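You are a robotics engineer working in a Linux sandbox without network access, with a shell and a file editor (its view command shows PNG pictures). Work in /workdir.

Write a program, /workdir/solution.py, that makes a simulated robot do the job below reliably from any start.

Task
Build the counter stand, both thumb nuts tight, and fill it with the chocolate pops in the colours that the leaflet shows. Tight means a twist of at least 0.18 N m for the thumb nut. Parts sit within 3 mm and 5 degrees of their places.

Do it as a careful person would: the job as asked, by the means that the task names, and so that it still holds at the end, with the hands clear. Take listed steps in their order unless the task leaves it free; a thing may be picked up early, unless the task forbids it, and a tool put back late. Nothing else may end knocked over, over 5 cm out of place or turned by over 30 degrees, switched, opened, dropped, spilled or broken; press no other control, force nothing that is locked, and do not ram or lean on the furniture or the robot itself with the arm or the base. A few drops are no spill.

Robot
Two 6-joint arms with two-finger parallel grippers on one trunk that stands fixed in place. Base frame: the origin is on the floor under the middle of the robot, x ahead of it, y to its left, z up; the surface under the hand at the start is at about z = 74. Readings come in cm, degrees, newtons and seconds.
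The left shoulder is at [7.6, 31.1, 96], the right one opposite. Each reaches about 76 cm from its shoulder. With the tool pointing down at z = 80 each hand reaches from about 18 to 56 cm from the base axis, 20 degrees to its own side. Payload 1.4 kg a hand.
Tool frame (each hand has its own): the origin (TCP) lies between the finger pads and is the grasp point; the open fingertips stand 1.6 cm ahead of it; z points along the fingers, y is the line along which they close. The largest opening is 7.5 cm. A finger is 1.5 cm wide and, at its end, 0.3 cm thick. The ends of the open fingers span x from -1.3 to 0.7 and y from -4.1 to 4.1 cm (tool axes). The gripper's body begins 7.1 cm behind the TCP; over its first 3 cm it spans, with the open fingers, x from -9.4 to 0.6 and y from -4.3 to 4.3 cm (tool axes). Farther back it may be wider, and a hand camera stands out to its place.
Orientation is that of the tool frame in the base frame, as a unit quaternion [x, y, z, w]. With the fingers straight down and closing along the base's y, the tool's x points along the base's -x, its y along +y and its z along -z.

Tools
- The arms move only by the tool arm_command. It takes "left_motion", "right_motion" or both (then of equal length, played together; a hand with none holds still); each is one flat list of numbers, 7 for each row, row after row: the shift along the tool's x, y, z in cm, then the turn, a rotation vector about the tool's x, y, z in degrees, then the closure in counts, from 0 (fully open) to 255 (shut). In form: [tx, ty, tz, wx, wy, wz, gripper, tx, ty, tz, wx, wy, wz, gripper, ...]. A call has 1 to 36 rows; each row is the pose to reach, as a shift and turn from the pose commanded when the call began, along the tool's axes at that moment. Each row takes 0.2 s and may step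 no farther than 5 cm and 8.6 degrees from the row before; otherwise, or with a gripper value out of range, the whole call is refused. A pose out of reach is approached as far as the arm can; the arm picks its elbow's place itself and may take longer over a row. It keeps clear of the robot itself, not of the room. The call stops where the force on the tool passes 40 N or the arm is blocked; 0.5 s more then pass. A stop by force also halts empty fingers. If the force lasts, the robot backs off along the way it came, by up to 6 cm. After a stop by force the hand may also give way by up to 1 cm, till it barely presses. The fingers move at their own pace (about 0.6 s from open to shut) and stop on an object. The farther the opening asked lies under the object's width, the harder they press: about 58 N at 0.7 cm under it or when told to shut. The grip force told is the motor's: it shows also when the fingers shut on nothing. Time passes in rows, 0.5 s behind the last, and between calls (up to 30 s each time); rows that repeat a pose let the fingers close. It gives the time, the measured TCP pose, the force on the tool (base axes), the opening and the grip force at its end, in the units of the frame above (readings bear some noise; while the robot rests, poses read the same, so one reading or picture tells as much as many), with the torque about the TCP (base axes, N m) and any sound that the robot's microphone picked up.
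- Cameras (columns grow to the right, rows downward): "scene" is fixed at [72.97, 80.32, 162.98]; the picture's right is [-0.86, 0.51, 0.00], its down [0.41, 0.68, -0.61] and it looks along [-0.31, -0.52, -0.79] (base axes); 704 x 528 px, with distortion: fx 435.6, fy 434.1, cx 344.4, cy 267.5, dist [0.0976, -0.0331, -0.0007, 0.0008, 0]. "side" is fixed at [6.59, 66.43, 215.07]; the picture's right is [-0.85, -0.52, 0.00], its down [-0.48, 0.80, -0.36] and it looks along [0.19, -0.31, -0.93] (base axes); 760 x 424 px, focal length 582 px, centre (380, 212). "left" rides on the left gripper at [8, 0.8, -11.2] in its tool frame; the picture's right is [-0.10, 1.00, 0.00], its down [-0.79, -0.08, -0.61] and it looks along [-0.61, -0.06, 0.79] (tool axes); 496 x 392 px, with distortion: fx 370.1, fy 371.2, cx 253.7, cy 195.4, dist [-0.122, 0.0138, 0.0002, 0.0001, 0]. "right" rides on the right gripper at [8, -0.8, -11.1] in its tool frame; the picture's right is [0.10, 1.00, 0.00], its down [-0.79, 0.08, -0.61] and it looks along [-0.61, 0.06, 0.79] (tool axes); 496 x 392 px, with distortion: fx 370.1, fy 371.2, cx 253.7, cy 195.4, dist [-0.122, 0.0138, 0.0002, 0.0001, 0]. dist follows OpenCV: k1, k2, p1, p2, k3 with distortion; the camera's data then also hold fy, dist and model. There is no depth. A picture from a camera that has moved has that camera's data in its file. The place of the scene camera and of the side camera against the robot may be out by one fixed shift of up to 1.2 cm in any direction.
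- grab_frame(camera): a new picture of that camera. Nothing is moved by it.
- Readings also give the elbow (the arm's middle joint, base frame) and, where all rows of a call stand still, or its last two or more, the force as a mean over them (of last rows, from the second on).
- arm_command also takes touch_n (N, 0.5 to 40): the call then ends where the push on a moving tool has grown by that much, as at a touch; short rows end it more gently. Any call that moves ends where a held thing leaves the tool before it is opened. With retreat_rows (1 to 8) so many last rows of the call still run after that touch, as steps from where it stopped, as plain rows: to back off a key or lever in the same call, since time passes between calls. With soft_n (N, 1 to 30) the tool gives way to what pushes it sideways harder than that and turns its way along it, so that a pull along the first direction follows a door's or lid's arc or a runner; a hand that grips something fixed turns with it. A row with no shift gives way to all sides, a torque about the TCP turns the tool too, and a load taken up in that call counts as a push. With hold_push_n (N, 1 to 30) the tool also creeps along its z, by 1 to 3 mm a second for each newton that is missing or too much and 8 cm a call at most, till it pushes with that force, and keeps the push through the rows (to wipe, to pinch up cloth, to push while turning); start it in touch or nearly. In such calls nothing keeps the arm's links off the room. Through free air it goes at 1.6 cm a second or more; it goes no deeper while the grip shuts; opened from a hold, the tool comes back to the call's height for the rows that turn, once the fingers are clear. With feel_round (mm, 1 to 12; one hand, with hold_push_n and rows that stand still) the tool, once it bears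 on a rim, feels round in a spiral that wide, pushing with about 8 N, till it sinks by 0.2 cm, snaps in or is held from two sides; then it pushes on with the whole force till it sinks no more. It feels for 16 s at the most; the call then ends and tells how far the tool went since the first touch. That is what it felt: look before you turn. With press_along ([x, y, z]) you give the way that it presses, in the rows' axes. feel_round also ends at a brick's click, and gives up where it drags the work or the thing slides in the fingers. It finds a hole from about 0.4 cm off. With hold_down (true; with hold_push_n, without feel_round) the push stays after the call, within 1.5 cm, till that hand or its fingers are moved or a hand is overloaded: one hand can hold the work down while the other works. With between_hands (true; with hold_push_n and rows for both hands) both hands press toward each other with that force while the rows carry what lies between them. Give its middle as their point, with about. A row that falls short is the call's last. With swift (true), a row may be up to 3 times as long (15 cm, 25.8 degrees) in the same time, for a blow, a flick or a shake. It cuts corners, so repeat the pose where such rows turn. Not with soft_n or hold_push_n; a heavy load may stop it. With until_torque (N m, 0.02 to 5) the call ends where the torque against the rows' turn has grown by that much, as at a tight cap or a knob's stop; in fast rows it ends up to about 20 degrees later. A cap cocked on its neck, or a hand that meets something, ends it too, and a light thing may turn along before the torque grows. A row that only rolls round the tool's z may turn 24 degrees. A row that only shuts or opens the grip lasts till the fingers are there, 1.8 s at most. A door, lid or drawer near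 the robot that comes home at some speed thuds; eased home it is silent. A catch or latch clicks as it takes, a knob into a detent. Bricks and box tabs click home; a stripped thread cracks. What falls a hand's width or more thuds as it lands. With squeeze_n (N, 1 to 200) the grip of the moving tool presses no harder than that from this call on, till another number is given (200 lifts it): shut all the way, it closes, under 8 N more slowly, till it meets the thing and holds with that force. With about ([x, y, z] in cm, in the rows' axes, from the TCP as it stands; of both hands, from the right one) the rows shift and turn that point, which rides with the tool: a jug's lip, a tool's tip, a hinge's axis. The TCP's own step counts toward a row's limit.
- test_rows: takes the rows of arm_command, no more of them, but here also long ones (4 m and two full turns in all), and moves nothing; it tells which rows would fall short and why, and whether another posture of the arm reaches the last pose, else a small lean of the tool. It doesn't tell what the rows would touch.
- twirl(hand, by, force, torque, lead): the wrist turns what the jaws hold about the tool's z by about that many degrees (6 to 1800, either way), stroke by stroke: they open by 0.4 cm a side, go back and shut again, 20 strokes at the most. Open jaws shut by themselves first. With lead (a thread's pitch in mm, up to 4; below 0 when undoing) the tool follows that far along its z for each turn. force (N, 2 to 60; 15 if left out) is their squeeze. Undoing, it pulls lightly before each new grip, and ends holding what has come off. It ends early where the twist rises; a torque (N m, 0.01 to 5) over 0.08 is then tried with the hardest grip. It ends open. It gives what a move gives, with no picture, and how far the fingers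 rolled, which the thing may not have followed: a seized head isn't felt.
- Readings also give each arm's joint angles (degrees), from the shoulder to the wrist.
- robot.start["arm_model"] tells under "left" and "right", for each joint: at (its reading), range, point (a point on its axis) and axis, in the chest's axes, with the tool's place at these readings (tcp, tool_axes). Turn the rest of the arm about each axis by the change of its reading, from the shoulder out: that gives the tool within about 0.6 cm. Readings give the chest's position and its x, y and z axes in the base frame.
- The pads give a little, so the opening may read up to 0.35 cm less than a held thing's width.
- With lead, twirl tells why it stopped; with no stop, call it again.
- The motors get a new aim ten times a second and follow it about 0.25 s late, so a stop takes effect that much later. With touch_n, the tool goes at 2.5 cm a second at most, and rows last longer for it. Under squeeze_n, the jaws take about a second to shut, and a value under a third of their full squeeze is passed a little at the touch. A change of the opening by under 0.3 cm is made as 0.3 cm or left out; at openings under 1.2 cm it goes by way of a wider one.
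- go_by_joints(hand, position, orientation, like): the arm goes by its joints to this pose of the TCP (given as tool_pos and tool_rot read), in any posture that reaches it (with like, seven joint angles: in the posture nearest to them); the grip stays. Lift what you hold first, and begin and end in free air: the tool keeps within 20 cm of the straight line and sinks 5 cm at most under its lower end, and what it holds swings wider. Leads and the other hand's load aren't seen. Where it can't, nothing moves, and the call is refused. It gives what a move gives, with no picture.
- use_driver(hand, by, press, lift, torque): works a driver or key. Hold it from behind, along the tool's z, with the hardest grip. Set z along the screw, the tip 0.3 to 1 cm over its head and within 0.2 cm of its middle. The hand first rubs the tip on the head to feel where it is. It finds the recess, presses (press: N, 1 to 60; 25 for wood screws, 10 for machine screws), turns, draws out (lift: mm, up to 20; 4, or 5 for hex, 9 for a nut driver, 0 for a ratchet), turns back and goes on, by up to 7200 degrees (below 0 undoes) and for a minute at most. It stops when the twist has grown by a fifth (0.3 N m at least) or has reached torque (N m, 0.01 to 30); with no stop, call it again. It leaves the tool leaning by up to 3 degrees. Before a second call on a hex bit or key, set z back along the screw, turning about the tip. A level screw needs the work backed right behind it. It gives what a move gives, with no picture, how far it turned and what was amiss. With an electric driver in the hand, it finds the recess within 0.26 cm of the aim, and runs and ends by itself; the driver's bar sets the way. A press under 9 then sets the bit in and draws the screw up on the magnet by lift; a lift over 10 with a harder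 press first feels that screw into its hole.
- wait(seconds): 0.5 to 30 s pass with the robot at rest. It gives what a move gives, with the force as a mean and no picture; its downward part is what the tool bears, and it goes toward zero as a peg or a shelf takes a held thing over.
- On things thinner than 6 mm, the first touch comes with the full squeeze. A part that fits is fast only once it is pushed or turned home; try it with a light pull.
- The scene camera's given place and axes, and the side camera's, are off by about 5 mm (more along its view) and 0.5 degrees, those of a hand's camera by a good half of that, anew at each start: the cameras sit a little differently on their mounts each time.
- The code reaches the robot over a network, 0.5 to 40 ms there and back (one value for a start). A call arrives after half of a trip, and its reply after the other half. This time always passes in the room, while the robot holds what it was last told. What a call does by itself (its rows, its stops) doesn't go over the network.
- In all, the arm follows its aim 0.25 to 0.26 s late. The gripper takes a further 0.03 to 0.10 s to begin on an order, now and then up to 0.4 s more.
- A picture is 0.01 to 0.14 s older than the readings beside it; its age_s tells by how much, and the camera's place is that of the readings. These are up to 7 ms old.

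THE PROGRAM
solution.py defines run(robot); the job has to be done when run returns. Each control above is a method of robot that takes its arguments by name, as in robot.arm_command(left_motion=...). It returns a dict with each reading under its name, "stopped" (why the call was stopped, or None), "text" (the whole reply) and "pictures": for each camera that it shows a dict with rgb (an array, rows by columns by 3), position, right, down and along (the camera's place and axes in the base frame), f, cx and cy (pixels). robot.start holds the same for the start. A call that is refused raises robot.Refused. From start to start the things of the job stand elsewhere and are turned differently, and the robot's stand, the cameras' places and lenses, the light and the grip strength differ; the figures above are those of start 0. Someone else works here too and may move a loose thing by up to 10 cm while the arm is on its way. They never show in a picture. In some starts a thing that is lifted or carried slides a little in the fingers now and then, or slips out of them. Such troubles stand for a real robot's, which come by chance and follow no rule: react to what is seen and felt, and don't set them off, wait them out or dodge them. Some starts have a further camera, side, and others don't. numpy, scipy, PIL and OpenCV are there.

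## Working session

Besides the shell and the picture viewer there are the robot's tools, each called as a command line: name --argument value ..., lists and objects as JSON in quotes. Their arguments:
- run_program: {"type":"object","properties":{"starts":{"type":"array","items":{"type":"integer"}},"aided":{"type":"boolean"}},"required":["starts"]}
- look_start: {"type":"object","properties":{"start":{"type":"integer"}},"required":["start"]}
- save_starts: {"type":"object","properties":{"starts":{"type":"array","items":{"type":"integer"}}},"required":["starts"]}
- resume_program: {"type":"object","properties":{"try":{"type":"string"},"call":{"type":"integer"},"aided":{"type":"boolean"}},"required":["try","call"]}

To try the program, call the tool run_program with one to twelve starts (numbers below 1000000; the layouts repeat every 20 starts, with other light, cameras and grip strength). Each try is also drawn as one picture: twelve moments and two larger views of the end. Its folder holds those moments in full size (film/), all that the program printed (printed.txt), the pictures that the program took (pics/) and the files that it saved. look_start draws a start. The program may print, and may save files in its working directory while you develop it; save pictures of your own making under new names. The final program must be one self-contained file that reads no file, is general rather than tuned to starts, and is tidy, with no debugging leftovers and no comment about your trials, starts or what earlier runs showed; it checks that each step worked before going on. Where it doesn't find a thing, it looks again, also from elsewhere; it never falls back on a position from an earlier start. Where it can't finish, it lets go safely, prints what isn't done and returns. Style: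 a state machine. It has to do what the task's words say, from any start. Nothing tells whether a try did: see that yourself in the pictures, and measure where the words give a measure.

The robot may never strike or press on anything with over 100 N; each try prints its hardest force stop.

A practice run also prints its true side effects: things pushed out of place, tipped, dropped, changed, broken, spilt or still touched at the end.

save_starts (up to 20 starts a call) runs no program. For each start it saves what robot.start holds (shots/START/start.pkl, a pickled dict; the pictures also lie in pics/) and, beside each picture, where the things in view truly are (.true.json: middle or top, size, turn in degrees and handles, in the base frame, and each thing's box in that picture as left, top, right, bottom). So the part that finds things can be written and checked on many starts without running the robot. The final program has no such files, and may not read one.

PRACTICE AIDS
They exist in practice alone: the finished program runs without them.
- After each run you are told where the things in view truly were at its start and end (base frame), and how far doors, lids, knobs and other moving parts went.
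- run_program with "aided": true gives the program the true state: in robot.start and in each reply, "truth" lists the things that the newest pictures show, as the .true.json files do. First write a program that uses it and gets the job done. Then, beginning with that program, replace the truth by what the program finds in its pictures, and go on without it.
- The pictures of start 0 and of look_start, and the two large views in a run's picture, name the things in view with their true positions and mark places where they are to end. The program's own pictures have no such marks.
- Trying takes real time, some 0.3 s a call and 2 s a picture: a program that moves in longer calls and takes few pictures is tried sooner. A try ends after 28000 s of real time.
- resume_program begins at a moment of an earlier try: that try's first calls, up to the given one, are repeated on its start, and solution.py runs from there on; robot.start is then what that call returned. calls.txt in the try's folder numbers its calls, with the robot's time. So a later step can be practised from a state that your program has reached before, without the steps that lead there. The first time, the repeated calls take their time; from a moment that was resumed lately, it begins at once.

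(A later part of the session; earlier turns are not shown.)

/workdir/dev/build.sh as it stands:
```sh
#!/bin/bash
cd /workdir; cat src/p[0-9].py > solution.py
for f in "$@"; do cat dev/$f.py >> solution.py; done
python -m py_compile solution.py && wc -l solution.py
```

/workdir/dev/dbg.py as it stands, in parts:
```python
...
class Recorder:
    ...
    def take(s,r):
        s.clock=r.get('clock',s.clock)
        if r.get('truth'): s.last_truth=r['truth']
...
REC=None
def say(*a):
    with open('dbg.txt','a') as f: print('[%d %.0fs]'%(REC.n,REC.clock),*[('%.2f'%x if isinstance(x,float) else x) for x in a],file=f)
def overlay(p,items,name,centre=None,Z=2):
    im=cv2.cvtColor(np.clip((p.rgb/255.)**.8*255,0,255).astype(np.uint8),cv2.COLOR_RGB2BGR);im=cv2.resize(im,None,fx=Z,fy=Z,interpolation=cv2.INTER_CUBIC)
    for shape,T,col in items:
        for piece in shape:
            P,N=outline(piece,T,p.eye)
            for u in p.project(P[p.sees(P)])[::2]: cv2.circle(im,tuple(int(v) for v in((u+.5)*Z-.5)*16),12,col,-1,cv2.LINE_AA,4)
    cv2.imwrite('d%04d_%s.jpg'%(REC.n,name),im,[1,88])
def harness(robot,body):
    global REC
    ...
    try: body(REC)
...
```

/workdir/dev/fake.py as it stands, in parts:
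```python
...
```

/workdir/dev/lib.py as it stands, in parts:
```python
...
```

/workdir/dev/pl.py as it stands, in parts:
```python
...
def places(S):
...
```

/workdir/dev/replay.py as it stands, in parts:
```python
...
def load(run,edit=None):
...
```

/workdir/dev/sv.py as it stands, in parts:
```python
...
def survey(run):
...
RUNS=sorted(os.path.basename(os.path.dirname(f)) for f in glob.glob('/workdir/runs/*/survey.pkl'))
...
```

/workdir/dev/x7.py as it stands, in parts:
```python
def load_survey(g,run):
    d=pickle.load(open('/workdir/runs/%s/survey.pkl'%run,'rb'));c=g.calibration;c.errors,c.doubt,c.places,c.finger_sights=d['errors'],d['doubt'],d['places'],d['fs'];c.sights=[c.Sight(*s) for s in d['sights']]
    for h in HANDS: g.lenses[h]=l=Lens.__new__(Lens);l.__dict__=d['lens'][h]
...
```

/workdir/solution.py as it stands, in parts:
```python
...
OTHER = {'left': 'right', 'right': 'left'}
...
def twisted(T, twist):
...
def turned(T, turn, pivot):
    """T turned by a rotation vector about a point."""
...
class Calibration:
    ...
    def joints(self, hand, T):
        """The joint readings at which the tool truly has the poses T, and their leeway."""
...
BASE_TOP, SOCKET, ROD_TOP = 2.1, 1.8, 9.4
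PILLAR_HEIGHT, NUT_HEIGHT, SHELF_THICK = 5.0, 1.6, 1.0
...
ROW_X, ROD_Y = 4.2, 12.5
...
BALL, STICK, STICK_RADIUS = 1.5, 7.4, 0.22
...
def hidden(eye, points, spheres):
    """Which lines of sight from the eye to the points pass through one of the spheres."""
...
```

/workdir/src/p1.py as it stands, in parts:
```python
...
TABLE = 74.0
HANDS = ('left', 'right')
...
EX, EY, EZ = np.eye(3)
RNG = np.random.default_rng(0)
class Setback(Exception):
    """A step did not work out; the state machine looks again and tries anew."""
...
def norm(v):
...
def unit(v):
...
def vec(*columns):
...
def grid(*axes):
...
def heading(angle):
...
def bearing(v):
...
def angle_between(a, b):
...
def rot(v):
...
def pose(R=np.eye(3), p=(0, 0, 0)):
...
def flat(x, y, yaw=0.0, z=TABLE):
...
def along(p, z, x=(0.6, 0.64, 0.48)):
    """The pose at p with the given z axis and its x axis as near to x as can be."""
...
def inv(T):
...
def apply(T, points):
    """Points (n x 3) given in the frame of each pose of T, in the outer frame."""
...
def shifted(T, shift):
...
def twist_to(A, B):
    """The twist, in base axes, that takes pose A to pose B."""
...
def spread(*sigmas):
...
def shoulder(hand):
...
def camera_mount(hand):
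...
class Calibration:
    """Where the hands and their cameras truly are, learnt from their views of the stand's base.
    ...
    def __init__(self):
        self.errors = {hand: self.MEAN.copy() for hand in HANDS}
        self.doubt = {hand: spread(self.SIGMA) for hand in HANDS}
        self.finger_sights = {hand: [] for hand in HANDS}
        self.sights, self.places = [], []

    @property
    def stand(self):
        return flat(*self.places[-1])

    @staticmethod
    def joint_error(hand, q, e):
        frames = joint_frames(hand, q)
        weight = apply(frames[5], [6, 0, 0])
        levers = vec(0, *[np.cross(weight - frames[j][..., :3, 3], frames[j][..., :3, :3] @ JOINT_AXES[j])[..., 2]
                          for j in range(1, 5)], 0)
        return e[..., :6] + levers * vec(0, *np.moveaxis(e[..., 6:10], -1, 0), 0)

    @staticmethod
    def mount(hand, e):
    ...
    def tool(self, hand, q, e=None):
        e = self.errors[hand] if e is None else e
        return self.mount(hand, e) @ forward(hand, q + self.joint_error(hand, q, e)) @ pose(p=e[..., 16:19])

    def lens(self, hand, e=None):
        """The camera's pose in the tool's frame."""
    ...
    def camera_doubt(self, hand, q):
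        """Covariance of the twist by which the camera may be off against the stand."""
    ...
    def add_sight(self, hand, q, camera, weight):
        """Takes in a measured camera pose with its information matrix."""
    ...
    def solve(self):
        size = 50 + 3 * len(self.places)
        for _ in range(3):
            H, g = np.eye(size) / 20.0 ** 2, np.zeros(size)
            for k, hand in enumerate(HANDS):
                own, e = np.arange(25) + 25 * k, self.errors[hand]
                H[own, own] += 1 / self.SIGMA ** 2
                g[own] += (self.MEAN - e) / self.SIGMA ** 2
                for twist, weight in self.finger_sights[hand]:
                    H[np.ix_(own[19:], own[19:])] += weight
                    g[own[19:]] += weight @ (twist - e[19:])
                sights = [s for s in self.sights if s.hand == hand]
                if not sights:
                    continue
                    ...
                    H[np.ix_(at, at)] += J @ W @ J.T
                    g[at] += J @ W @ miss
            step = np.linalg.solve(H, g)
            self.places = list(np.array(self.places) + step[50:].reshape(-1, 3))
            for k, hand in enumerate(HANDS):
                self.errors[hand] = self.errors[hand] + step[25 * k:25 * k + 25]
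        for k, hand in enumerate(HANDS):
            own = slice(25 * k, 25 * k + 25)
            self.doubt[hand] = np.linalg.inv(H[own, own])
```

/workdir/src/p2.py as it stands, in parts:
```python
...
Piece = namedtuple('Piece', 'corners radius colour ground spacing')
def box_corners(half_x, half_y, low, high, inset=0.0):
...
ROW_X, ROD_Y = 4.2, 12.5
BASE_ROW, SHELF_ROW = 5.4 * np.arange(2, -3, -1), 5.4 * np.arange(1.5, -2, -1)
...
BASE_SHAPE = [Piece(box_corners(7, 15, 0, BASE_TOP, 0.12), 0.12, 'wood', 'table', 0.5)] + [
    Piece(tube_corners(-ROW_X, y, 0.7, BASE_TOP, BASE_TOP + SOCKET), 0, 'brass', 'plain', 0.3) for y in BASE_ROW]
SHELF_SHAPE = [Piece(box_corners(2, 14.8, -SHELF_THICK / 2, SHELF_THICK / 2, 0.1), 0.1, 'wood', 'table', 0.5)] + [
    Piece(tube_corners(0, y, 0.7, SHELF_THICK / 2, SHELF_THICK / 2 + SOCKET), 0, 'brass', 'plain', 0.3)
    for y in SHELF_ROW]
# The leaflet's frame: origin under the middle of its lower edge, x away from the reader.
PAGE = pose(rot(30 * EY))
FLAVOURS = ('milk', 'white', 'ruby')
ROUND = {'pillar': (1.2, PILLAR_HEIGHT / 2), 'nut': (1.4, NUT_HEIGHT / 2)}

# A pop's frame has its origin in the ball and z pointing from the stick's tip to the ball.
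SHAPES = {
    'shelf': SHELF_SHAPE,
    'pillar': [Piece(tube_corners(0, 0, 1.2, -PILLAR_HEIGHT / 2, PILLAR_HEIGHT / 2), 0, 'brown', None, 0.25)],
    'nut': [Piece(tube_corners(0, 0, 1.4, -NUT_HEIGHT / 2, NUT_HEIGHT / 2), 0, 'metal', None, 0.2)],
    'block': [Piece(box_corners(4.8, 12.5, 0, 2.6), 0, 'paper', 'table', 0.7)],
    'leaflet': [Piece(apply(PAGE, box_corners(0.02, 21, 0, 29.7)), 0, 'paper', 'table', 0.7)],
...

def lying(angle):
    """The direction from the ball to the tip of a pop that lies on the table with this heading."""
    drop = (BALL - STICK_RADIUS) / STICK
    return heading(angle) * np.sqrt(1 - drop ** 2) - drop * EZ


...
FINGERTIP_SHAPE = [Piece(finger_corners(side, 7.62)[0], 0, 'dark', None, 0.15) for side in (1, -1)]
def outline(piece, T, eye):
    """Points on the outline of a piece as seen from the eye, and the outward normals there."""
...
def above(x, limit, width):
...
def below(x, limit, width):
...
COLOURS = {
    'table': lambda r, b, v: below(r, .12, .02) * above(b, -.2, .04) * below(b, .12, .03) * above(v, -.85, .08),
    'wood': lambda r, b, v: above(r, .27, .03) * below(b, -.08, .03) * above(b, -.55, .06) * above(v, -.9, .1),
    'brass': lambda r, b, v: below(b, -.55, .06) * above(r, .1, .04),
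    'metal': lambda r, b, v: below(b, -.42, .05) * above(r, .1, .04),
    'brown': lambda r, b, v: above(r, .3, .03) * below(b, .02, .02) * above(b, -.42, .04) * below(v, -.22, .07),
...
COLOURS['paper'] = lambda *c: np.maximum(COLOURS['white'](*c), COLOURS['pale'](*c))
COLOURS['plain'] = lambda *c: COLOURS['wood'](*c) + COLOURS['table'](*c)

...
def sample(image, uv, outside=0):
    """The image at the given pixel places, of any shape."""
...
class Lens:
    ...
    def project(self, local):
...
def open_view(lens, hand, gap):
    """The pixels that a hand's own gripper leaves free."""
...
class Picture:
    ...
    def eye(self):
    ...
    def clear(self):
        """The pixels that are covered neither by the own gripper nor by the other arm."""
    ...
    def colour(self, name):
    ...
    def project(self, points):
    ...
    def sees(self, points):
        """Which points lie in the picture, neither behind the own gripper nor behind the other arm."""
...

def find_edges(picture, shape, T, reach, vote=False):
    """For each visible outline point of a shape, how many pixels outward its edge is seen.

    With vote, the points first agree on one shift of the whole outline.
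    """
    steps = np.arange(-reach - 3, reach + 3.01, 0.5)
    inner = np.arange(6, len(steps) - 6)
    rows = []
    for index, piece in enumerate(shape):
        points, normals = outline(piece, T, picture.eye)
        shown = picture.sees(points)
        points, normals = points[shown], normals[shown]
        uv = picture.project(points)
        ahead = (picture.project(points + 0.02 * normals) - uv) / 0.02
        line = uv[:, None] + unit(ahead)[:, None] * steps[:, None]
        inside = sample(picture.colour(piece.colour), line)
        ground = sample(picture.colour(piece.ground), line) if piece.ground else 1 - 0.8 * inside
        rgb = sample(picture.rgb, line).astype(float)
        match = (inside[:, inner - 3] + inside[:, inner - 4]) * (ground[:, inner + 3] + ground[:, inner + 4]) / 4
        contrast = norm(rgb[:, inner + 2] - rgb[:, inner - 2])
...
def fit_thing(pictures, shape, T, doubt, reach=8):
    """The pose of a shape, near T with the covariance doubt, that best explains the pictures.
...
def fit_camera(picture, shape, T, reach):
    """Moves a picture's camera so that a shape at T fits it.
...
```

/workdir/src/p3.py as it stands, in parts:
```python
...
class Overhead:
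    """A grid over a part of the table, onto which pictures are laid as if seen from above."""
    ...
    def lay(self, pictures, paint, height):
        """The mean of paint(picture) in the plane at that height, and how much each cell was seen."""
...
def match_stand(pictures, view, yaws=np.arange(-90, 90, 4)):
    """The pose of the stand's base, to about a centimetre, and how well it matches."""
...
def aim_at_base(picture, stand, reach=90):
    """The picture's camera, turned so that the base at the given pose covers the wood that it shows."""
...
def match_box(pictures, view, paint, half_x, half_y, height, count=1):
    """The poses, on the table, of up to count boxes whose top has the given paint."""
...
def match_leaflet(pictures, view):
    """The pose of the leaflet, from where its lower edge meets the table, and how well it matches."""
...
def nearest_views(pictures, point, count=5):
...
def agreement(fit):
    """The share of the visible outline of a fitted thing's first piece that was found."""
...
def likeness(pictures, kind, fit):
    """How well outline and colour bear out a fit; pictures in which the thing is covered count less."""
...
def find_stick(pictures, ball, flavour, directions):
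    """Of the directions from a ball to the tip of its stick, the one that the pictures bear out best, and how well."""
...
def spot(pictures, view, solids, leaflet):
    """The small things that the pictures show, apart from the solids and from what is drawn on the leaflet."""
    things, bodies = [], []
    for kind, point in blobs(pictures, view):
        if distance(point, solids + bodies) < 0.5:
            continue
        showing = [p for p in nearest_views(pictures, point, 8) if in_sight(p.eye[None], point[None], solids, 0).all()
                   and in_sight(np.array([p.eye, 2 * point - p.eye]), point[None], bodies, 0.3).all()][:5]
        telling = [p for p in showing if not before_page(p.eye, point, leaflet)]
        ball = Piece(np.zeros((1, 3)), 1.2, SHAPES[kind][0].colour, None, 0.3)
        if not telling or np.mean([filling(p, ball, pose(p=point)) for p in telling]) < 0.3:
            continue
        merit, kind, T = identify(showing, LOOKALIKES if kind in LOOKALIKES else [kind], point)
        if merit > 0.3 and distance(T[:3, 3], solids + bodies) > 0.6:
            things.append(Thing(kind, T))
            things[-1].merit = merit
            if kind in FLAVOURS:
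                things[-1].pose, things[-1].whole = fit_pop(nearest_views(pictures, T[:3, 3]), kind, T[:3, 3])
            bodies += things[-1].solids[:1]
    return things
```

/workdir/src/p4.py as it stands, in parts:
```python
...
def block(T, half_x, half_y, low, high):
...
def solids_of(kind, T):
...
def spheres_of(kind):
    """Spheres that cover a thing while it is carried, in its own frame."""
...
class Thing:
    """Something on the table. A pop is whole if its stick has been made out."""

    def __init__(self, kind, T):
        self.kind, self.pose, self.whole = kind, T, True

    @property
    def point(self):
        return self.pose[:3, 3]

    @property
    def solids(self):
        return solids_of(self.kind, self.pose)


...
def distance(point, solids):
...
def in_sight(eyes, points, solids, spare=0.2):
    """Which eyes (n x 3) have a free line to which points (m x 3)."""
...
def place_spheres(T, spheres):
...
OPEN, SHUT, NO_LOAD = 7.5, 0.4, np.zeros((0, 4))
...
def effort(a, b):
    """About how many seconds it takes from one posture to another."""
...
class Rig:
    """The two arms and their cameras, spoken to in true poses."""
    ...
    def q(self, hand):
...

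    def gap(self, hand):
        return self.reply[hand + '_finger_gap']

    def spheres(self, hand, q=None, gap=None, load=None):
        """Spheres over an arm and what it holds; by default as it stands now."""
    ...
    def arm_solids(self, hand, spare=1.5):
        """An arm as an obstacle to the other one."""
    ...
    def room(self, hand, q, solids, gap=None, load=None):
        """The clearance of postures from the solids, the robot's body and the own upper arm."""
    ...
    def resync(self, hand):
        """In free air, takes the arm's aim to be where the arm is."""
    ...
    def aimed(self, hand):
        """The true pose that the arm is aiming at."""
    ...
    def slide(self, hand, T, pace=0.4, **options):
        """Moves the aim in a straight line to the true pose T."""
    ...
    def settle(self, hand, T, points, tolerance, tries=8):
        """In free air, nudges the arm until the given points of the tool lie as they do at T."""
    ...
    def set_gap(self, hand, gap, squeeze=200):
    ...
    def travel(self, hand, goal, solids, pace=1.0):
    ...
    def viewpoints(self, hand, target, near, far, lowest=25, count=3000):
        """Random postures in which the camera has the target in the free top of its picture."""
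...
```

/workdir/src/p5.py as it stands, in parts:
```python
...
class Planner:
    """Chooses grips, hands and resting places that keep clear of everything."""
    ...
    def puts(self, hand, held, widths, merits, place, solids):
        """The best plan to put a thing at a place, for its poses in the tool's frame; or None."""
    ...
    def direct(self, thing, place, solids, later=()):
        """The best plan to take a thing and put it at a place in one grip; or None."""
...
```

View /workdir/v/a.png

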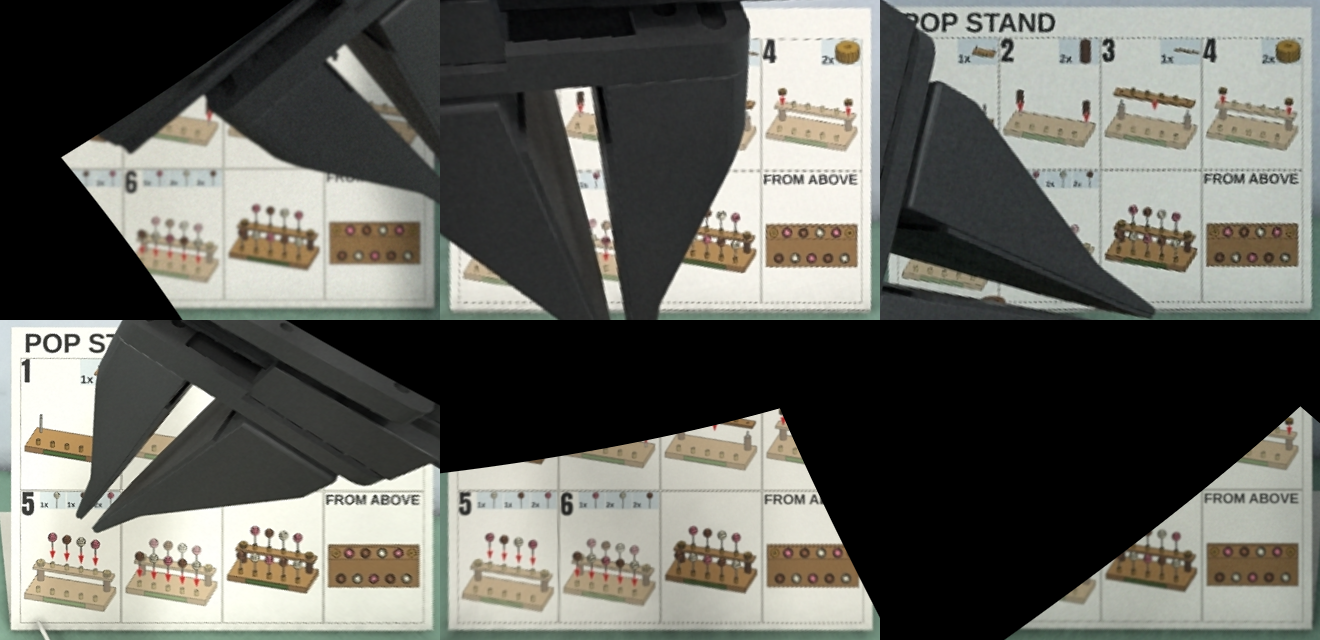

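```bash
cd /workdir; python - <<'E'
import re
def sub(f,a,b,n=1):
    s=open(f).read();assert s.count(a)>=1,(f,a);open(f,'w').write(s.replace(a,b) if n==0 else s.replace(a,b,n))
# ---- calibration: linked epochs
sub('src/p1.py',"""        self.sights, self.places = [], []
""","""        self.sights, self.places, self.drifts = [], [], []
        self.place_doubt = np.zeros((3, 3))
""")
sub('src/p1.py',"""    @staticmethod
    def joint_error(""","""    def new_place(self, drift, place=None):
        \"\"\"From now on the stand may be off its last place by about drift cm.\"\"\"
        self.places.append(self.places[-1] if place is None else place)
        self.drifts.append(drift * np.array([1, 1, 3]))
        self.place_doubt = spread(self.drifts[-1] if place is None else np.zeros(3))

    @staticmethod
    def joint_error(""")
sub('src/p1.py',"""        e = self.errors[hand]
        J = twist_to(self.camera(hand, q), self.camera(hand, q, e + 1e-3 * np.eye(25))).T / 1e-3
        return J @ self.doubt[hand] @ J.T + self.SCATTER
""","""        camera = self.camera(hand, q)
        J = twist_to(camera, self.camera(hand, q, self.errors[hand] + 1e-3 * np.eye(25))).T / 1e-3
        doubt = J @ self.doubt[hand] @ J.T + self.SCATTER
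        if self.places:
            J = twist_to(camera, flat(*(self.places[-1] + 1e-3 * np.eye(3)).T) @ inv(self.stand) @ camera).T / 1e-3
            doubt += J @ self.place_doubt @ J.T
        return doubt
""")
sub('src/p1.py',"""            for k, hand in enumerate(HANDS):
                own, e =""","""            for k in range(1, len(self.places)):
                at, J = 47 + 3 * k + np.arange(6), np.hstack([np.eye(3), -np.eye(3)]) / self.drifts[k][:, None]
                H[np.ix_(at, at)] += J.T @ J
                g[at] -= J.T @ J @ np.hstack(self.places[k - 1:k + 1])
            for k, hand in enumerate(HANDS):
                own, e =""")
sub('src/p1.py',"""            self.doubt[hand] = np.linalg.inv(H[own, own])
""","""            self.doubt[hand] = np.linalg.inv(H[own, own])
        self.place_doubt = np.linalg.inv(H[-3:, -3:])
""")
# ---- boards that overlap in a picture
sub('src/p2.py',"""def find_edges(picture, shape, T, reach, vote=False):""","""def inside(polygon, uv, margin):
    \"\"\"Which pixel places lie in the hull of the polygon's corners, grown by a margin.\"\"\"
    a = cv2.convexHull(polygon.astype(np.float32))[:, 0]
    sides = unit(np.roll(a, -1, 0) - a)
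    return (((uv[:, None] - a) * sides[:, ::-1] * [1, -1]).sum(-1) < margin).all(1)


def find_edges(picture, shape, T, reach, vote=False):""")
sub('src/p2.py',"""    rows = []
    for index, piece in enumerate(shape):
        points, normals = outline(piece, T, picture.eye)
        shown = picture.sees(points)
""","""    rims, rows = [outline(piece, T, picture.eye) for piece in shape], []
    for index, (piece, (points, normals)) in enumerate(zip(shape, rims)):
        shown = picture.sees(points)
        for other, rim in zip(shape, rims):
            if other is not piece and other.ground == piece.ground == 'table':
                shown &= ~inside(picture.project(rim[0]), picture.project(points), 3)
""")
sub('src/p2.py',"""def lying(angle):""","""def placed(shape, T):
    return [piece._replace(corners=apply(T, piece.corners)) for piece in shape]


def lying(angle):""")
sub('src/p2.py',"""PAGE = pose(rot(30 * EY))
""","""PAGE = pose(rot(30 * EY))
DIAGRAM, DIAGRAM_SCALE = PAGE @ along([0, -15.5, 6.6], -EX, EZ), 0.307
DIAGRAM_SHAPE = [Piece(DIAGRAM_SCALE * box_corners(7, 15, -0.02, 0.02), 0, 'ink', 'paper', 0.15)]
""")
sub('src/p2.py',"""COLOURS['plain']""","""COLOURS['ink'] = lambda r, b, v: above(r, .3, .03) * below(b, -.1, .03)
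COLOURS['plain']""")
E
cat > src/p6.py <<'E'

# ------------------------------------------------------------------------------------ the scene

class Scene:
    """What is known of the table, and the looking that it takes to know it."""

    def __init__(self, rig):
        self.rig, self.calibration = rig, rig.calibration
        self.leaflet, self.fixtures, self.loose, self.spots = None, [], [], np.zeros((0, 3))
        self.mounted = {}
        self.pictures = []

    @property
    def stand(self):
        return self.calibration.stand

    @property
    def built(self):
        """The things that are on the stand."""
        return [Thing(thing.kind, self.stand @ thing.pose) for thing in self.mounted.values()]

    @property
    def stand_shape(self):
        return BASE_SHAPE + [piece for thing in self.mounted.values() if thing.kind == 'shelf'
                             for piece in placed(SHELF_SHAPE, thing.pose)]

    def solids(self, but=None):
        things = self.fixtures + self.built + self.loose
        return solids_of('base', self.stand) + [solid for thing in things if thing is not but for solid in thing.solids]

    def unexplored(self):
        """Solids that fill all the room that things not yet found may take."""
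        low = [block(flat(60, 20), 60, 100, 0, 12)]
        if self.leaflet is not None:
            return low + self.solids() + [block(self.leaflet @ PAGE @ pose(p=30 * EX), 20, 100, -10, 42)]
        front = self.stand[0, 3] + 14 if self.calibration.places else 50
        return low + [block(flat(front, 20) @ PAGE @ pose(p=20 * EX), 20, 100, 0, 32)]

    def look(self, hand):
        picture = self.rig.picture(hand)
        if self.calibration.places:
            self.register(picture)
        return picture

    def register(self, picture):
        """Fits a picture to the stand, which also improves the calibration."""
        stand, camera, doubt = self.stand, picture.camera, picture.doubt
        sigma = np.sqrt(np.diag(doubt))
        reach = 3 + 14 * norm(sigma[:3]) + max(28, 900 / norm(picture.eye - stand[:3, 3])) * norm(sigma[3:])
        unsure = reach > 30
        if unsure:
            picture.camera = aim_at_base(picture, stand)
        seen, weight, agree = fit_camera(picture, self.stand_shape, stand, min(reach, 22))
        ends = picture.sees(apply(stand, grid([-5, 0, 5], [-16, 16], [1]))).reshape(3, 2).any(0).all()
        if agree.sum() < 50 or agree.mean() < 0.45 or unsure and not (ends and agree.mean() > 0.6):
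            picture.camera, picture.doubt = camera, doubt
            return False
        picture.on_stand = inv(stand) @ picture.camera
        self.calibration.add_sight(picture.hand, picture.q, seen, weight)
        picture.camera = self.stand @ picture.on_stand
        return True

    def update(self, pictures):
        """Brings the cameras of pictures in line with the latest calibration."""
        for p in pictures:
            if p.on_stand is None:
                p.camera, p.doubt = self.calibration.camera(p.hand, p.q), self.calibration.camera_doubt(p.hand, p.q)
            else:
                p.camera = self.stand @ p.on_stand
        return pictures

    def go_to_best(self, hand, postures, merits, solids):
        """Goes to the best of the postures that is free, if there is one."""
        ranked = postures[np.argsort(-merits)[:np.isfinite(merits).sum()]][:600]
        return any(self.rig.reach(hand, q, solids) for q in ranked[self.rig.room(hand, ranked, solids) > 1.5][:40:8])

    def look_from(self, hand, postures, merits, solids):
        if not self.go_to_best(hand, postures, merits, solids):
            raise Setback('no place to look from')
        return self.look(hand)

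    def share_in_view(self, hand, cameras, points):
        """Which points each camera pose would have in the free part of its picture."""
        lens, local = self.rig.lenses[hand], apply(inv(cameras), points)
        free = open_view(lens, hand, round(self.rig.gap(hand), 1))
        return (sample(free, lens.project(local)) > 0.9) & (local[..., 2] > 5)

    def measure_fingers(self, hand):
        """Learns from the open fingertips how the camera sits on the hand."""
        self.rig.set_gap(hand, OPEN)
        picture = self.rig.picture(hand)
        picture.camera, picture.doubt = camera_mount(hand), spread(Calibration.SIGMA[19:])
        picture.free, picture.blockers = np.ones_like(picture.free), picture.blockers[:0]
        seen, weight, agree = fit_camera(picture, FINGERTIP_SHAPE, np.eye(4), 20)
        if agree.mean() > 0.45:
            weight = weight @ np.linalg.inv(np.eye(6) + spread([0.1] * 3, [0.05] * 3) @ weight)
            self.calibration.finger_sights[hand].append((twist_to(camera_mount(hand), seen), weight))
        self.rig.set_gap(hand, SHUT)

    def base_views(self, hand, T, near):
        """Postures that look at a base at T, with merits for seeing all of it from above."""
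        postures, cameras = self.rig.viewpoints(hand, apply(T, 2 * EZ), near, 48, 40)
        whole = self.share_in_view(hand, cameras, apply(T, grid([-9, 0, 9], [-18, -6, 6, 18], [2]))).mean(1)
        return postures, whole + unit(cameras[:, :3, 3] - T[:3, 3])[:, 2]

    def find_stand(self, hands=HANDS):
        """Looks over the table until a picture shows the base well."""
        model = self.calibration
        guess = self.stand if model.places else flat(46, 20)
        for attempt in range(12):
            hand = min(hands, key=lambda h: norm(shoulder(h) - guess[:3, 3]))
            postures, merits = self.base_views(hand, guess, 40)
            picture = self.look_from(hand, postures, 10 * merits - effort(self.rig.q(hand), postures), self.unexplored())
            if picture.on_stand is not None:
                return
            score, T = match_stand([picture], Overhead([15, -50], [85, 90], 0.5))
            if score > 0.6:
                if model.places and T[:3, 0] @ self.stand[:3, 0] < 0:
                    T = T @ pose(rot(180 * EZ))
                turn = (bearing(T[:3, 0]) - model.places[-1][2] + 180) % 360 - 180 if model.places else bearing(T[:3, 0])
                model.new_place(20, np.array([T[0, 3], T[1, 3], turn + (model.places[-1][2] if model.places else 0)]))
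                picture.doubt = picture.doubt + spread([0.1, 0.1, 2], [1, 1, 0.1])
                if self.register(picture):
                    return
                del model.places[-1], model.drifts[-1]
            guess = T if score > 0.3 and attempt % 3 != 2 else flat(*RNG.uniform([36, -15], [54, 55]))
        raise Setback('the base of the stand was not found')

    def calibrate(self, hand, count=6):
        """Views of the base from postures that differ widely."""
        for _ in range(count + 6):
            done = [s.q for s in self.calibration.sights if s.hand == hand]
            if len(done) >= count:
                return
            postures, merits = self.base_views(hand, self.stand, 27 if len(done) > 1 else 38)
            novelty = np.min([norm((postures - q) * [0, 1, 1, 1, 1, 0.6]) for q in done], 0) if done else 0
            merits = novelty - 14 * effort(self.rig.q(hand), postures) + (50 if len(done) > 1 else 200) * merits
            self.pictures.append(self.look_from(hand, postures, merits, self.unexplored()))
        raise Setback('the %s camera could not make out the base' % hand)

    def cells(self):
        """Points all over the part of the table that the arms can reach."""
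        cells = grid(np.arange(-22, 31, 3), np.arange(-60, 61, 3), [TABLE + 1.5]) + self.stand[:3, 3] * [1, 1, 0]
        return cells[np.min([norm((cells - shoulder(hand))[:, :2]) for hand in HANDS], 0) < 76]

    def sweep(self, cells, times=2):
        """Takes more pictures until the cells have been seen well so many times."""
        def shown(hand, cameras):
            lines = cameras[:, None, :3, 3] - cells
            return self.share_in_view(hand, cameras, cells) & (norm(lines) < 58) & (unit(lines)[..., 2] > 0.55)

        solids = self.unexplored()
        need = times - sum((shown(p.hand, p.camera[None])[0] for p in self.pictures), np.zeros(len(cells)))
        for _ in range(30):
            if (need > 0).mean() < 0.01:
                return
            options = []
            for hand in HANDS:
                targets = cells[RNG.choice(np.flatnonzero(need > 0), 1500)]
                postures, cameras = self.rig.viewpoints(hand, targets, 30, 50, 40, 1500)
                free = self.rig.room(hand, postures, solids) > 1.5
                gains = shown(hand, cameras[free]) @ np.clip(need, 0, 2)
                options.append((hand, postures[free], gains / (3 + effort(self.rig.q(hand), postures[free]))))
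            hand, postures, merits = max(options, key=lambda option: option[2].max(initial=0))
            if merits.max(initial=0) < 0.002 * len(cells):
                return
            self.pictures.append(self.look_from(hand, postures, merits, solids))
            need -= shown(hand, self.pictures[-1].camera[None])[0]

    def close_look(self, points, near, solids, hands=HANDS, facing=EZ, earlier=()):
        """A picture of some points from nearby, from about the facing direction and unlike earlier ones."""
        centre, options = points.mean(0), []
        for hand in hands:
            postures, cameras = self.rig.viewpoints(hand, centre, near, 50, 15)
            eyes = cameras[:, :3, 3]
            shown = self.share_in_view(hand, cameras, points) & in_sight(eyes, points, solids)
            novelty = np.min([np.minimum(angle_between(eyes - centre, p.eye - centre), 40) for p in earlier] or [0], 0)
            merits = (60 * shown.mean(1) - norm(eyes - centre) - angle_between(eyes - centre, facing) / 4 + novelty / 2
                      - 2 * effort(self.rig.q(hand), postures))
            options.append((hand, postures, np.where(self.rig.room(hand, postures, self.unexplored()) > 1.5, merits, -np.inf)))
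        return self.look_from(*max(options, key=lambda option: option[2].max(initial=-np.inf)), self.unexplored())

    def find_fixtures(self, view):
        """The leaflet and the drying blocks."""
        pictures = self.pictures
        score, T = match_leaflet(pictures, view)
        if score < 0.5:
            raise Setback('the leaflet was not found')
        showing = nearest_views(pictures, apply(T, 15 * EY), 3) + nearest_views(pictures, apply(T, -15 * EY), 3)
        self.leaflet = fit_thing(showing, SHAPES['leaflet'], T, spread([0.1, 0.1, 2], [1, 1, 0.1]), 12).pose
        self.fixtures = [Thing('leaflet', self.leaflet)] + [thing for thing in self.fixtures if thing.kind == 'rest']
        for T in match_box(pictures, view, lambda p: p.colour('paper'), 4.8, 12.5, 2.6, 3):
            fit = fit_thing(nearest_views(pictures, T[:3, 3]), SHAPES['block'], T, spread([0.1, 0.1, 3], [0.8, 0.8, 0.1]), 10)
            if agreement(fit) > 0.4:
                self.fixtures.append(Thing('block', fit.pose))

    def find_shelf(self, view):
        """The loose shelf, and the rest on which it lies."""
        for T in match_box(self.pictures, view, woodwork, 2, 14.8, 2.2, 2):
            if distance(apply(T, EZ), solids_of('base', self.stand)) > 0:
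                fit = fit_thing(nearest_views(self.pictures, T[:3, 3]), SHELF_SHAPE, shifted(T, 1.7 * EZ),
                                spread([2, 6, 3], [0.8, 0.8, 0.5]), 10)
                if agreement(fit) > 0.3:
                    self.loose.append(Thing('shelf', fit.pose))
                    if not any(thing.kind == 'rest' for thing in self.fixtures):
                        self.fixtures.append(Thing('rest', flat(*fit.pose[:2, 3], bearing(fit.pose[:3, 0]))))
                    return

    def take_stock(self):
        """Makes out everything that lies about from the pictures, and looks closer at what is doubtful."""
        view, self.loose = Overhead(self.stand[:2, 3] - [26, 64], self.stand[:2, 3] + [34, 64]), []
        self.update(self.pictures)
        self.find_fixtures(view)
        if not any(thing.kind == 'shelf' for thing in self.built):
            self.find_shelf(view)
        large = self.solids()
        small = spot(self.pictures, view, large, self.leaflet)
        doubtful = [thing for thing in small if thing.merit < 0.5 or not thing.whole or thing.point[2] > TABLE + 3]
        for thing in doubtful:
            for _ in range(2):
                around = thing.point + 5 * heading(np.arange(0, 360, 60)) * (thing.kind in FLAVOURS) + EZ
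                self.pictures.append(self.close_look(around, 22, large, earlier=self.pictures[-1:]))
        self.loose += spot(self.update(self.pictures), view, large, self.leaflet) if doubtful else small
        table, seen = view.lay(self.pictures, lambda p: p.colour('table'), 0)
        bare = ndimage.distance_transform_edt((table[..., 0] > 0.45) & (seen > 0.1)) * view.step > 2.5
        self.spots = view.points(0)[::3, ::3][bare[::3, ::3]]

    def read_leaflet(self):
        """The flavours that the leaflet's view from above shows, for the shelf's sockets and then the base's."""
        dots = DIAGRAM_SCALE * np.vstack([vec(ROW_X, SHELF_ROW, 0), vec(-ROW_X, BASE_ROW, 0)])
        T, pictures, readings = self.leaflet @ DIAGRAM, [], []
        for _ in range(5):
            frame = apply(T, grid([-3.5, 3.5], [-6, 0, 6], [0.5]))
            pictures.append(self.close_look(frame, 20, self.solids(), facing=T[:3, 2], earlier=pictures))
            readings.append(read_dots(pictures[-1], T, dots))
            if readings[-1] and readings.count(readings[-1]) > 1:
                return readings[-1]
        raise Setback('the leaflet could not be read')
E
cat >> src/p3.py <<'E'



def read_dots(picture, T, dots):
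    """The flavours of the dots on a diagram near T, or None if they are not clear."""
    fit = fit_thing([picture], DIAGRAM_SHAPE, T, spread([1] * 3, [0.7] * 3), 20)
    disc = np.vstack([radius * heading(np.arange(0, 360, 30)) for radius in (0.1, 0.2, 0.3)])
    points = apply(fit.pose, dots[:, None] + disc)
    if agreement(fit) < 0.6 or not picture.sees(points).all():
        return None
    paper = np.median(sample(picture.tones, picture.project(apply(fit.pose, grid([-2.9, 2.9], [-3, 0, 3], [0])))), 0)
    red, blue, _ = (sample(picture.tones, picture.project(points)).mean(1) - paper).T
    return [('white' if r < 0.16 else 'ruby' if b > -0.03 else 'milk') for r, b in zip(red, blue)]
E
cd dev; sed -i "s/c.sights=\[c.Sight(\*s) for s in d\['sights'\]\]/&;c.drifts=[np.ones(3)]*len(c.places)/" sv.py x7.py
cat > l2.py <<'E'
from sv import *
dots=DIAGRAM_SCALE * np.vstack([vec(ROW_X, SHELF_ROW, 0), vec(-ROW_X, BASE_ROW, 0)])
ims=[]
for r in RUNS:
    sc=survey(r);S=sc.stand;v=Overhead(S[:2,3]-[26,64],S[:2,3]+[34,64],.4);P=sc.pictures;sc.find_fixtures(v);T=sc.leaflet@DIAGRAM
    c=apply(T,grid([-3,3],[-5,0,5],[0]))
    p=max(P,key=lambda p:p.sees(c).mean()*100-norm(p.eye-T[:3,3]))
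    fit = fit_thing([p], DIAGRAM_SHAPE, T, spread([1] * 3, [0.7] * 3), 20)
    disc = np.vstack([radius * heading(np.arange(0, 360, 30)) for radius in (0.1, 0.2, 0.3)]);points = apply(fit.pose, dots[:, None] + disc)
    paper = np.median(sample(p.tones, p.project(apply(fit.pose, grid([-2.9, 2.9], [-3, 0, 3], [0])))), 0)
    x=sample(p.tones, p.project(points)).mean(1) - paper
    print(r[9:],'%.0f %.2f'%(norm(p.eye-T[:3,3]),agreement(fit)),'ruby',x[[0,3,6]].mean(0),'milk',x[[1,4,7]].mean(0),'white',x[[2,5,8]].mean(0),''.join(k[0] for k in read_dots(p,T,dots) or []))
E
python l2.py
```

```text
5 44 0.93 ruby [ 0.43  0.06 -0.77] milk [ 0.29 -0.23 -1.08] white [ 0.04 -0.11 -0.56] rmwrmwrmw
100 47 0.96 ruby [ 0.41  0.06 -0.77] milk [ 0.28 -0.21 -1.12] white [ 0.04 -0.09 -0.52] rmwrmwrmw
101 63 0.98 ruby [ 0.39  0.04 -0.73] milk [ 0.26 -0.21 -1.11] white [ 0.06 -0.1  -0.51] rmwrmwrmw
102 54 0.96 ruby [ 0.38  0.02 -0.78] milk [ 0.27 -0.22 -1.08] white [ 0.06 -0.1  -0.51] rmwrmwrmw
103 49 0.95 ruby [ 0.42  0.07 -0.71] milk [ 0.28 -0.21 -1.07] white [ 0.04 -0.1  -0.44] rmwrmwrmw
106 47 0.95 ruby [ 0.43  0.07 -0.72] milk [ 0.29 -0.21 -1.09] white [ 0.04 -0.1  -0.46] rmwrmwrmw
107 44 0.97 ruby [ 0.43  0.09 -0.71] milk [ 0.29 -0.2  -1.07] white [ 0.03 -0.09 -0.44] rmwrmwrmw
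108 43 0.95 ruby [ 0.44  0.1  -0.68] milk [ 0.28 -0.2  -1.07] white [ 0.03 -0.09 -0.43] rmwrmwrmw
109 76 0.95 ruby [ 0.36 -0.04 -0.8 ] milk [ 0.28 -0.28 -1.1 ] white [ 0.07 -0.13 -0.53] mmwrmwmmw
111 37 0.95 ruby [ 0.43  0.1  -0.7 ] milk [ 0.28 -0.19 -1.07] white [ 0.03 -0.09 -0.45] rmwrmwrmw
116 45 0.96 ruby [ 0.43  0.08 -0.73] milk [ 0.29 -0.2  -1.08] white [ 0.04 -0.09 -0.49] rmwrmwrmw
```

```bash
cd /workdir; sed -i "s/'white' if r < 0.16 else 'ruby' if b > -0.03/'white' if r < 0.17 else 'ruby' if b > -0.08/" src/p3.py
cat > src/p7.py <<'E'


# ------------------------------------------------------------------------------------- handling

SQUEEZE = {'pillar': 20, 'nut': 15, 'shelf': 40, **dict.fromkeys(FLAVOURS, 6)}
FINGERTIPS = vec(0, [-1.5, 1.5], 1.2)

# The points of a thing, in its own frame, that have to find a rod or a socket.
PROBES = {'pillar': vec(0, 0, [-PILLAR_HEIGHT / 2]), 'nut': vec(0, 0, [-NUT_HEIGHT / 2]),
          'shelf': vec(0, [ROD_Y, -ROD_Y], -SHELF_THICK / 2), **dict.fromkeys(FLAVOURS, vec(0, 0, [-STICK]))}


def refit(pictures, kind, T, doubt, reach):
    """The pose of a thing that is expected near T, and how well the pictures bear it out."""
    if kind not in FLAVOURS:
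        fit = fit_thing(pictures, SHAPES[kind], T, doubt, reach)
        return fit.pose, likeness(pictures, kind, fit)
    fit = fit_thing(pictures, SHAPES[kind][:1], T, doubt, reach)
    options = unit(-T[:3, 2] + 0.3 * RNG.normal(size=(1500, 3)) * RNG.uniform(0, 1, (1500, 1)))
    stick, score = find_stick(pictures, fit.pose[:3, 3], kind, options)
    T = along(fit.pose[:3, 3], -stick if score > 0.25 else T[:3, 2], T[:3, 0])
    fit = fit_thing(pictures, SHAPES[kind], T, doubt, 6)
    return fit.pose, likeness(pictures, kind, fit)


class Hold:
    """A thing in a hand: its pose in the tool's frame, its width there and the opening at the grip."""

    def __init__(self, hand, kind, grip, width, gap):
        self.hand, self.kind, self.grip, self.width, self.gap = hand, kind, grip, width, gap


class Hands:
    """Taking things and putting them."""

    def __init__(self, rig, scene, planner):
        self.rig, self.scene, self.planner = rig, scene, planner
        self.hold = None

    def pick(self, thing, plan):
        rig, scene, hand = self.rig, self.scene, plan.hand
        tool = thing.pose @ inv(plan.grip)
        rig.set_gap(hand, plan.width + SPARE_GAP)
        rig.travel(hand, rig.posture(hand, tool @ pose(p=-BACK_OFF * EZ)), scene.solids(), 0.8)
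        picture = rig.picture(hand)
        picture.doubt = Calibration.SCATTER
        turn = [3, 3, 5] if thing.kind in FLAVOURS else [0.7, 0.7, 2]
        seen, merit = refit([picture], thing.kind, thing.pose, spread(turn, [0.5, 0.5, 0.15]), 22)
        if merit < 0.35:
            raise Setback('the %s is not where it was' % thing.kind)
        twist = twist_to(thing.pose, seen)
        tool = shifted(turned(tool, twist[:3] * EZ, thing.point), twist[3:])
        thing.pose = seen
        rig.resync(hand)
        rig.slide(hand, tool, 0.3)
        rig.settle(hand, tool, FINGERTIPS, 0.12, 3)
        gap = rig.set_gap(hand, 0, SQUEEZE[thing.kind] if plan.width > 1 else 30)
        if abs(gap - plan.width + 0.1) > 0.3:
            raise Setback('the fingers did not close on the %s' % thing.kind)
        grip = inv(rig.tool(hand)) @ thing.pose
        grip[1, 3] = plan.grip[1, 3]
        self.hold = Hold(hand, thing.kind, grip, plan.width, gap)
        scene.loose.remove(thing)
        rig.load[hand] = place_spheres(grip, spheres_of(thing.kind))
        rig.slide(hand, shifted(tool, 2.5 * EZ), 0.25)
        picture = rig.picture(hand)
        picture.doubt = Calibration.SCATTER
        self.measure([picture])

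    def measure(self, pictures):
        """Sees how the thing sits in the hand."""
        rig, hold = self.rig, self.hold
        if abs(rig.gap(hold.hand) - hold.gap) > 0.3:
            raise Setback('the %s left the hand' % hold.kind)
        tool = rig.tool(hold.hand)
        axes = np.kron(np.eye(2), (tool @ hold.grip)[:3, :3])
        doubt = axes @ spread([4, 4, 4 if hold.kind == 'shelf' else 0.1], [0.25] * 3) @ axes.T
        seen, merit = refit(pictures, hold.kind, tool @ hold.grip, doubt, 14)
        if merit < 0.25:
            raise Setback('the %s is not seen in the hand' % hold.kind)
        hold.grip = inv(tool) @ seen
        rig.load[hold.hand] = place_spheres(hold.grip, spheres_of(hold.kind))

    def plan_put(self, place):
        hold = self.hold
        return self.planner.puts(hold.hand, hold.grip[None], np.array([hold.width]), np.zeros(1), place, self.scene.solids())

    def station_watcher(self):
        """Brings the free hand's camera to where it sees the held thing from the side, and the stand."""
        rig, scene, hold = self.rig, self.scene, self.hold
        hand, T = OTHER[hold.hand], rig.tool(hold.hand) @ hold.grip
        probes = apply(T, PROBES[hold.kind])
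        focus = np.vstack([probes, probes - EZ * 1.2, probes + EZ * 1.2, T[:3, 3] + 1.6 * EZ])
        rim = apply(scene.stand, grid([-7.5, 7.5], np.linspace(-15.5, 15.5, 6), [BASE_TOP]))
        postures, cameras = rig.viewpoints(hand, (2 * focus.mean(0) + rim.mean(0)) / 3, 22, 55, 15)
        eyes, arm = cameras[:, :3, 3], rig.spheres(hold.hand, load=NO_LOAD)
        shown = [scene.share_in_view(hand, cameras, points) & ~hidden(eyes[:, None], points, arm) for points in (focus, rim)]
        lines = eyes - probes.mean(0)
        own = unit(rig.calibration.camera(hold.hand, rig.q(hold.hand))[:3, 3] - probes.mean(0))
        merits = (80 * (shown[0] & in_sight(eyes, focus, scene.solids(), 0)).mean(1) + 30 * shown[1].mean(1)
                  + 25 * norm(np.cross(unit(lines), own)) - 15 * np.abs(unit(lines)[:, 2] - 0.5) - 0.7 * norm(lines)
                  - 1.5 * effort(rig.q(hand), postures))
        scene.go_to_best(hand, postures, merits, scene.unexplored() + rig.arm_solids(hold.hand, 3))

    def look_at_work(self, hand):
        pictures = self.scene.update([self.scene.look(h) for h in (OTHER[hand], hand)])
        if all(p.on_stand is None for p in pictures):
            raise Setback('the stand is not where it was')
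        return pictures

    def bring(self, place):
        """Holds the thing true above its place. Gives the place in the stand's frame, with the spin chosen."""
        rig, scene, hold = self.rig, self.scene, self.hold
        plan = self.plan_put(place)
        if plan is None:
            raise Setback('the %s cannot be put from this grip' % hold.kind)
        seat = inv(scene.stand) @ plan.target

        def above_seat(height):
            return shifted(scene.stand @ seat, (place.entry + height) * EZ) @ inv(hold.grip)

        if rig.gap(OTHER[hold.hand]) > 1:
            rig.set_gap(OTHER[hold.hand], SHUT)
        rig.travel(hold.hand, rig.posture(hold.hand, above_seat(2.2)), scene.solids(), 0.6)
        rig.resync(hold.hand)
        rig.slide(hold.hand, above_seat(HOVER + 0.4), 0.3)
        self.station_watcher()
        for _ in range(4):
            before = hold.grip
            self.measure(self.look_at_work(hold.hand))
            probes = apply(hold.grip, PROBES[hold.kind])
            way = norm(apply(rig.tool(hold.hand), probes) - apply(above_seat(HOVER), probes)).max()
            change = norm(probes - apply(before, PROBES[hold.kind])).max()
            if way < 0.3 and change < 0.1:
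                break
            rig.settle(hold.hand, above_seat(HOVER), probes, 0.1, 3)
        return seat

    def lower(self, hand, goal, depth, step=0.2, give=0.35):
        """Sinks the tool along the upright line through a goal, by depth at most. Tells whether it got through."""
        rig = self.rig
        start, slack = rig.tool(hand)[2, 3], rig.tool(hand)[2, 3] - rig.aimed(hand)[2, 3]
        while True:
            now, aim = rig.tool(hand), rig.aimed(hand)
            error = twist_to(now, goal)
            if start - now[2, 3] > depth:
                return True
            if now[2, 3] - aim[2, 3] > max(slack, 0) + give:
                return False
            rig.slide(hand, twisted(aim, 0.6 * error * [1, 1, 1, 1, 1, 0] - np.append(np.zeros(5), step)), 0.3)

    def let_go(self):
        rig, hold = self.rig, self.hold
        rig.set_gap(hold.hand, hold.width + RELEASE_GAP)
        self.hold, rig.load[hold.hand] = None, NO_LOAD
        rig.resync(hold.hand)
        rig.slide(hold.hand, rig.tool(hold.hand) @ pose(p=-3.4 * EZ), 0.3)
E
python - <<'E'
def sub(f,a,b,n=1):
    s=open(f).read();assert s.count(a)>=1,(f,a);open(f,'w').write(s.replace(a,b,n))
sub('src/p4.py',"""    def gap(self, hand):""","""    def posture(self, hand, T):
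        return self.calibration.joints(hand, T)[0]

    def gap(self, hand):""")
sub('src/p3.py',"""            things.append(Thing(kind, T))
            things[-1].merit = merit
""","""            things.append(Thing(kind, T, merit))
""")
sub('src/p4.py',"""    \"\"\"Something on the table. A pop is whole if its stick has been made out.\"\"\"

    def __init__(self, kind, T):
        self.kind, self.pose, self.whole = kind, T, True""","""    \"\"\"Something on the table, and how well it was made out. A pop is whole if its stick was seen.\"\"\"

    def __init__(self, kind, T, merit=1.0):
        self.kind, self.pose, self.merit, self.whole = kind, T, merit, True""")
E
cat >> dev/dbg.py <<'E'
import io
class _P(pickle.Pickler):
    def persistent_id(s,o):
        if isinstance(o,type) and o.__name__ in globals() and globals()[o.__name__] is o and o.__name__ not in('Rotation',): return o.__name__
        if o is Calibration.Sight: return 'Sight'
        if isinstance(o,Recorder): return 'REC'
        if isinstance(o,Picture): return 'PIC'
class _U(pickle.Unpickler):
    def persistent_load(s,n): return REC if n=='REC' else None if n=='PIC' else Calibration.Sight if n=='Sight' else globals()[n]
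def snap(o,rig):
    r=rig.reply;rig.reply={k:v for k,v in r.items() if k!='pictures'};_P(open('s%04d.pkl'%REC.n,'wb')).dump(o);rig.reply=r
def unsnap(run,n):
    REC.n=n;return _U(open('/workdir/runs/%s/s%04d.pkl'%(run,n),'rb')).load()
def tell(name,near=None,stand=None):
    """true centre of a thing in the true stand frame"""
    T=[t for r in REC.log[-3:] for t in r[2].get('truth') or []][::-1];b=[t for t in T if t['name']=='stand base']
    if not b: return None
    S=flat(*b[0]['centre'][:2],b[0]['yaw']+90);C=[(apply(inv(S),np.array(t['centre'],float)),t['tilt'],t['yaw']) for t in T if name in t['name']]
    return min(C,key=lambda c:norm(c[0]-near)) if C else None
def wrap(cls,name,after=None,before=None):
    f=getattr(cls,name) if cls else globals()[name]
    def g(*a,**k):
        m=before and before(*a,**k);r=f(*a,**k);after and after(r,m,*a,**k);return r
    setattr(cls,name,g) if cls else globals().__setitem__(name,g)
wrap(None,'fit_camera',lambda r,C,p,shape,T,reach:say(' cam',p.hand,'reach %d'%reach,r[2].sum(),len(r[2]),twist_to(C,p.camera)),lambda p,*a:p.camera)
def _refit(r,m,P,kind,T,*a):
    say(' refit',kind,twist_to(T,r[0]),float(r[1]))
    for p in P: overlay(p,[(SHAPES[kind],r[0],(0,0,255))]+([(BASE_SHAPE,p.camera@inv(p.on_stand),(255,255,0))] if p.on_stand is not None else []),p.hand)
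wrap(None,'refit',_refit)
def _slide(r,m,g,h,T,*a,**k): say('  slide',h,'aim-now',twist_to(g.tool(h),g.aimed(h)),'at',g.tool(h)[:3,3],'F',np.array(g.reply[h+'_wrist_force']).round(0))
wrap(Rig,'slide',_slide)
wrap(Rig,'set_gap',lambda r,m,g,h,*a,**k:say('  gap',h,a,r,g.reply[h+'_gripper_force']))
E
cat > dev/x8.py <<'E'
def body(robot):
    g=Rig(robot);sc=Scene(g);pl=Planner(g);H=Hands(g,sc,pl)
    for h in HANDS: sc.measure_fingers(h)
    sc.find_stand()
    for h in HANDS: sc.calibrate(h)
    sc.sweep(sc.cells());sc.take_stock();say([(t.kind,t.point.round(1).tolist(),round(t.merit,2)) for t in sc.loose],len(sc.spots))
    say(sc.read_leaflet());snap(H,g)
    for y in (ROD_Y,-ROD_Y):
        place=Place(sc.stand@pose(p=[ROW_X,y,BASE_TOP+2.5]),7.3,ANY_SPIN,0)
        p,t=max([(pl.direct(t,place,sc.solids(t)),t) for t in sc.loose if t.kind=='pillar'],key=lambda x:x[0].merit if x[0] else -99)
        say('PICK',p.hand,p.merit,angle_between(p.grip[:3,2],-EZ));H.pick(t,p);snap(H,g);seat=H.bring(place);snap(H,g);say('TRUE',tell('pillar',seat[:3,3]+8*EZ),(inv(sc.stand)@g.tool(p.hand)@H.hold.grip)[:3,3])
        goal=sc.stand@seat@inv(H.hold.grip);ok=H.lower(p.hand,goal,HOVER+1.0);say('LOWER',ok,twist_to(g.tool(p.hand),goal))
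        if not ok: print('blocked');return
        g.slide(p.hand,shifted(g.aimed(p.hand),(goal[2,3]-g.tool(p.hand)[2,3]+.5)*EZ),.15);H.lower(p.hand,goal,1.2);say('DOWN',twist_to(g.tool(p.hand),goal))
        H.let_go();sc.calibration.new_place(.3);sc.mounted[y]=Thing('pillar',seat);P=H.look_at_work(p.hand);refit(P,'pillar',sc.stand@seat,spread([2]*3,[.3]*3),10);say('TRUE',tell('pillar',seat[:3,3]));snap(H,g)
def run(robot): harness(robot,body)
E
dev/build.sh dbg x8; cd dev; cp ../solution.py solution_.py; timeout 300 python fake.py 0 | tail -8
```

```text
1869 solution.py
    ~~~~~~~~~^^
  File "/workdir/dev/solution_.py", line 1206, in rest
    self.reply, self.rested = self.robot.wait(seconds=0.5), True
                              ^^^^^^^^^^^^^^^
  File "/workdir/dev/solution_.py", line 1796, in __getattr__
    f=getattr(s._r,name)
AttributeError: 'Fake' object has no attribute 'wait'
cp: '../solution.py' and 'solution_.py' are the same file
```

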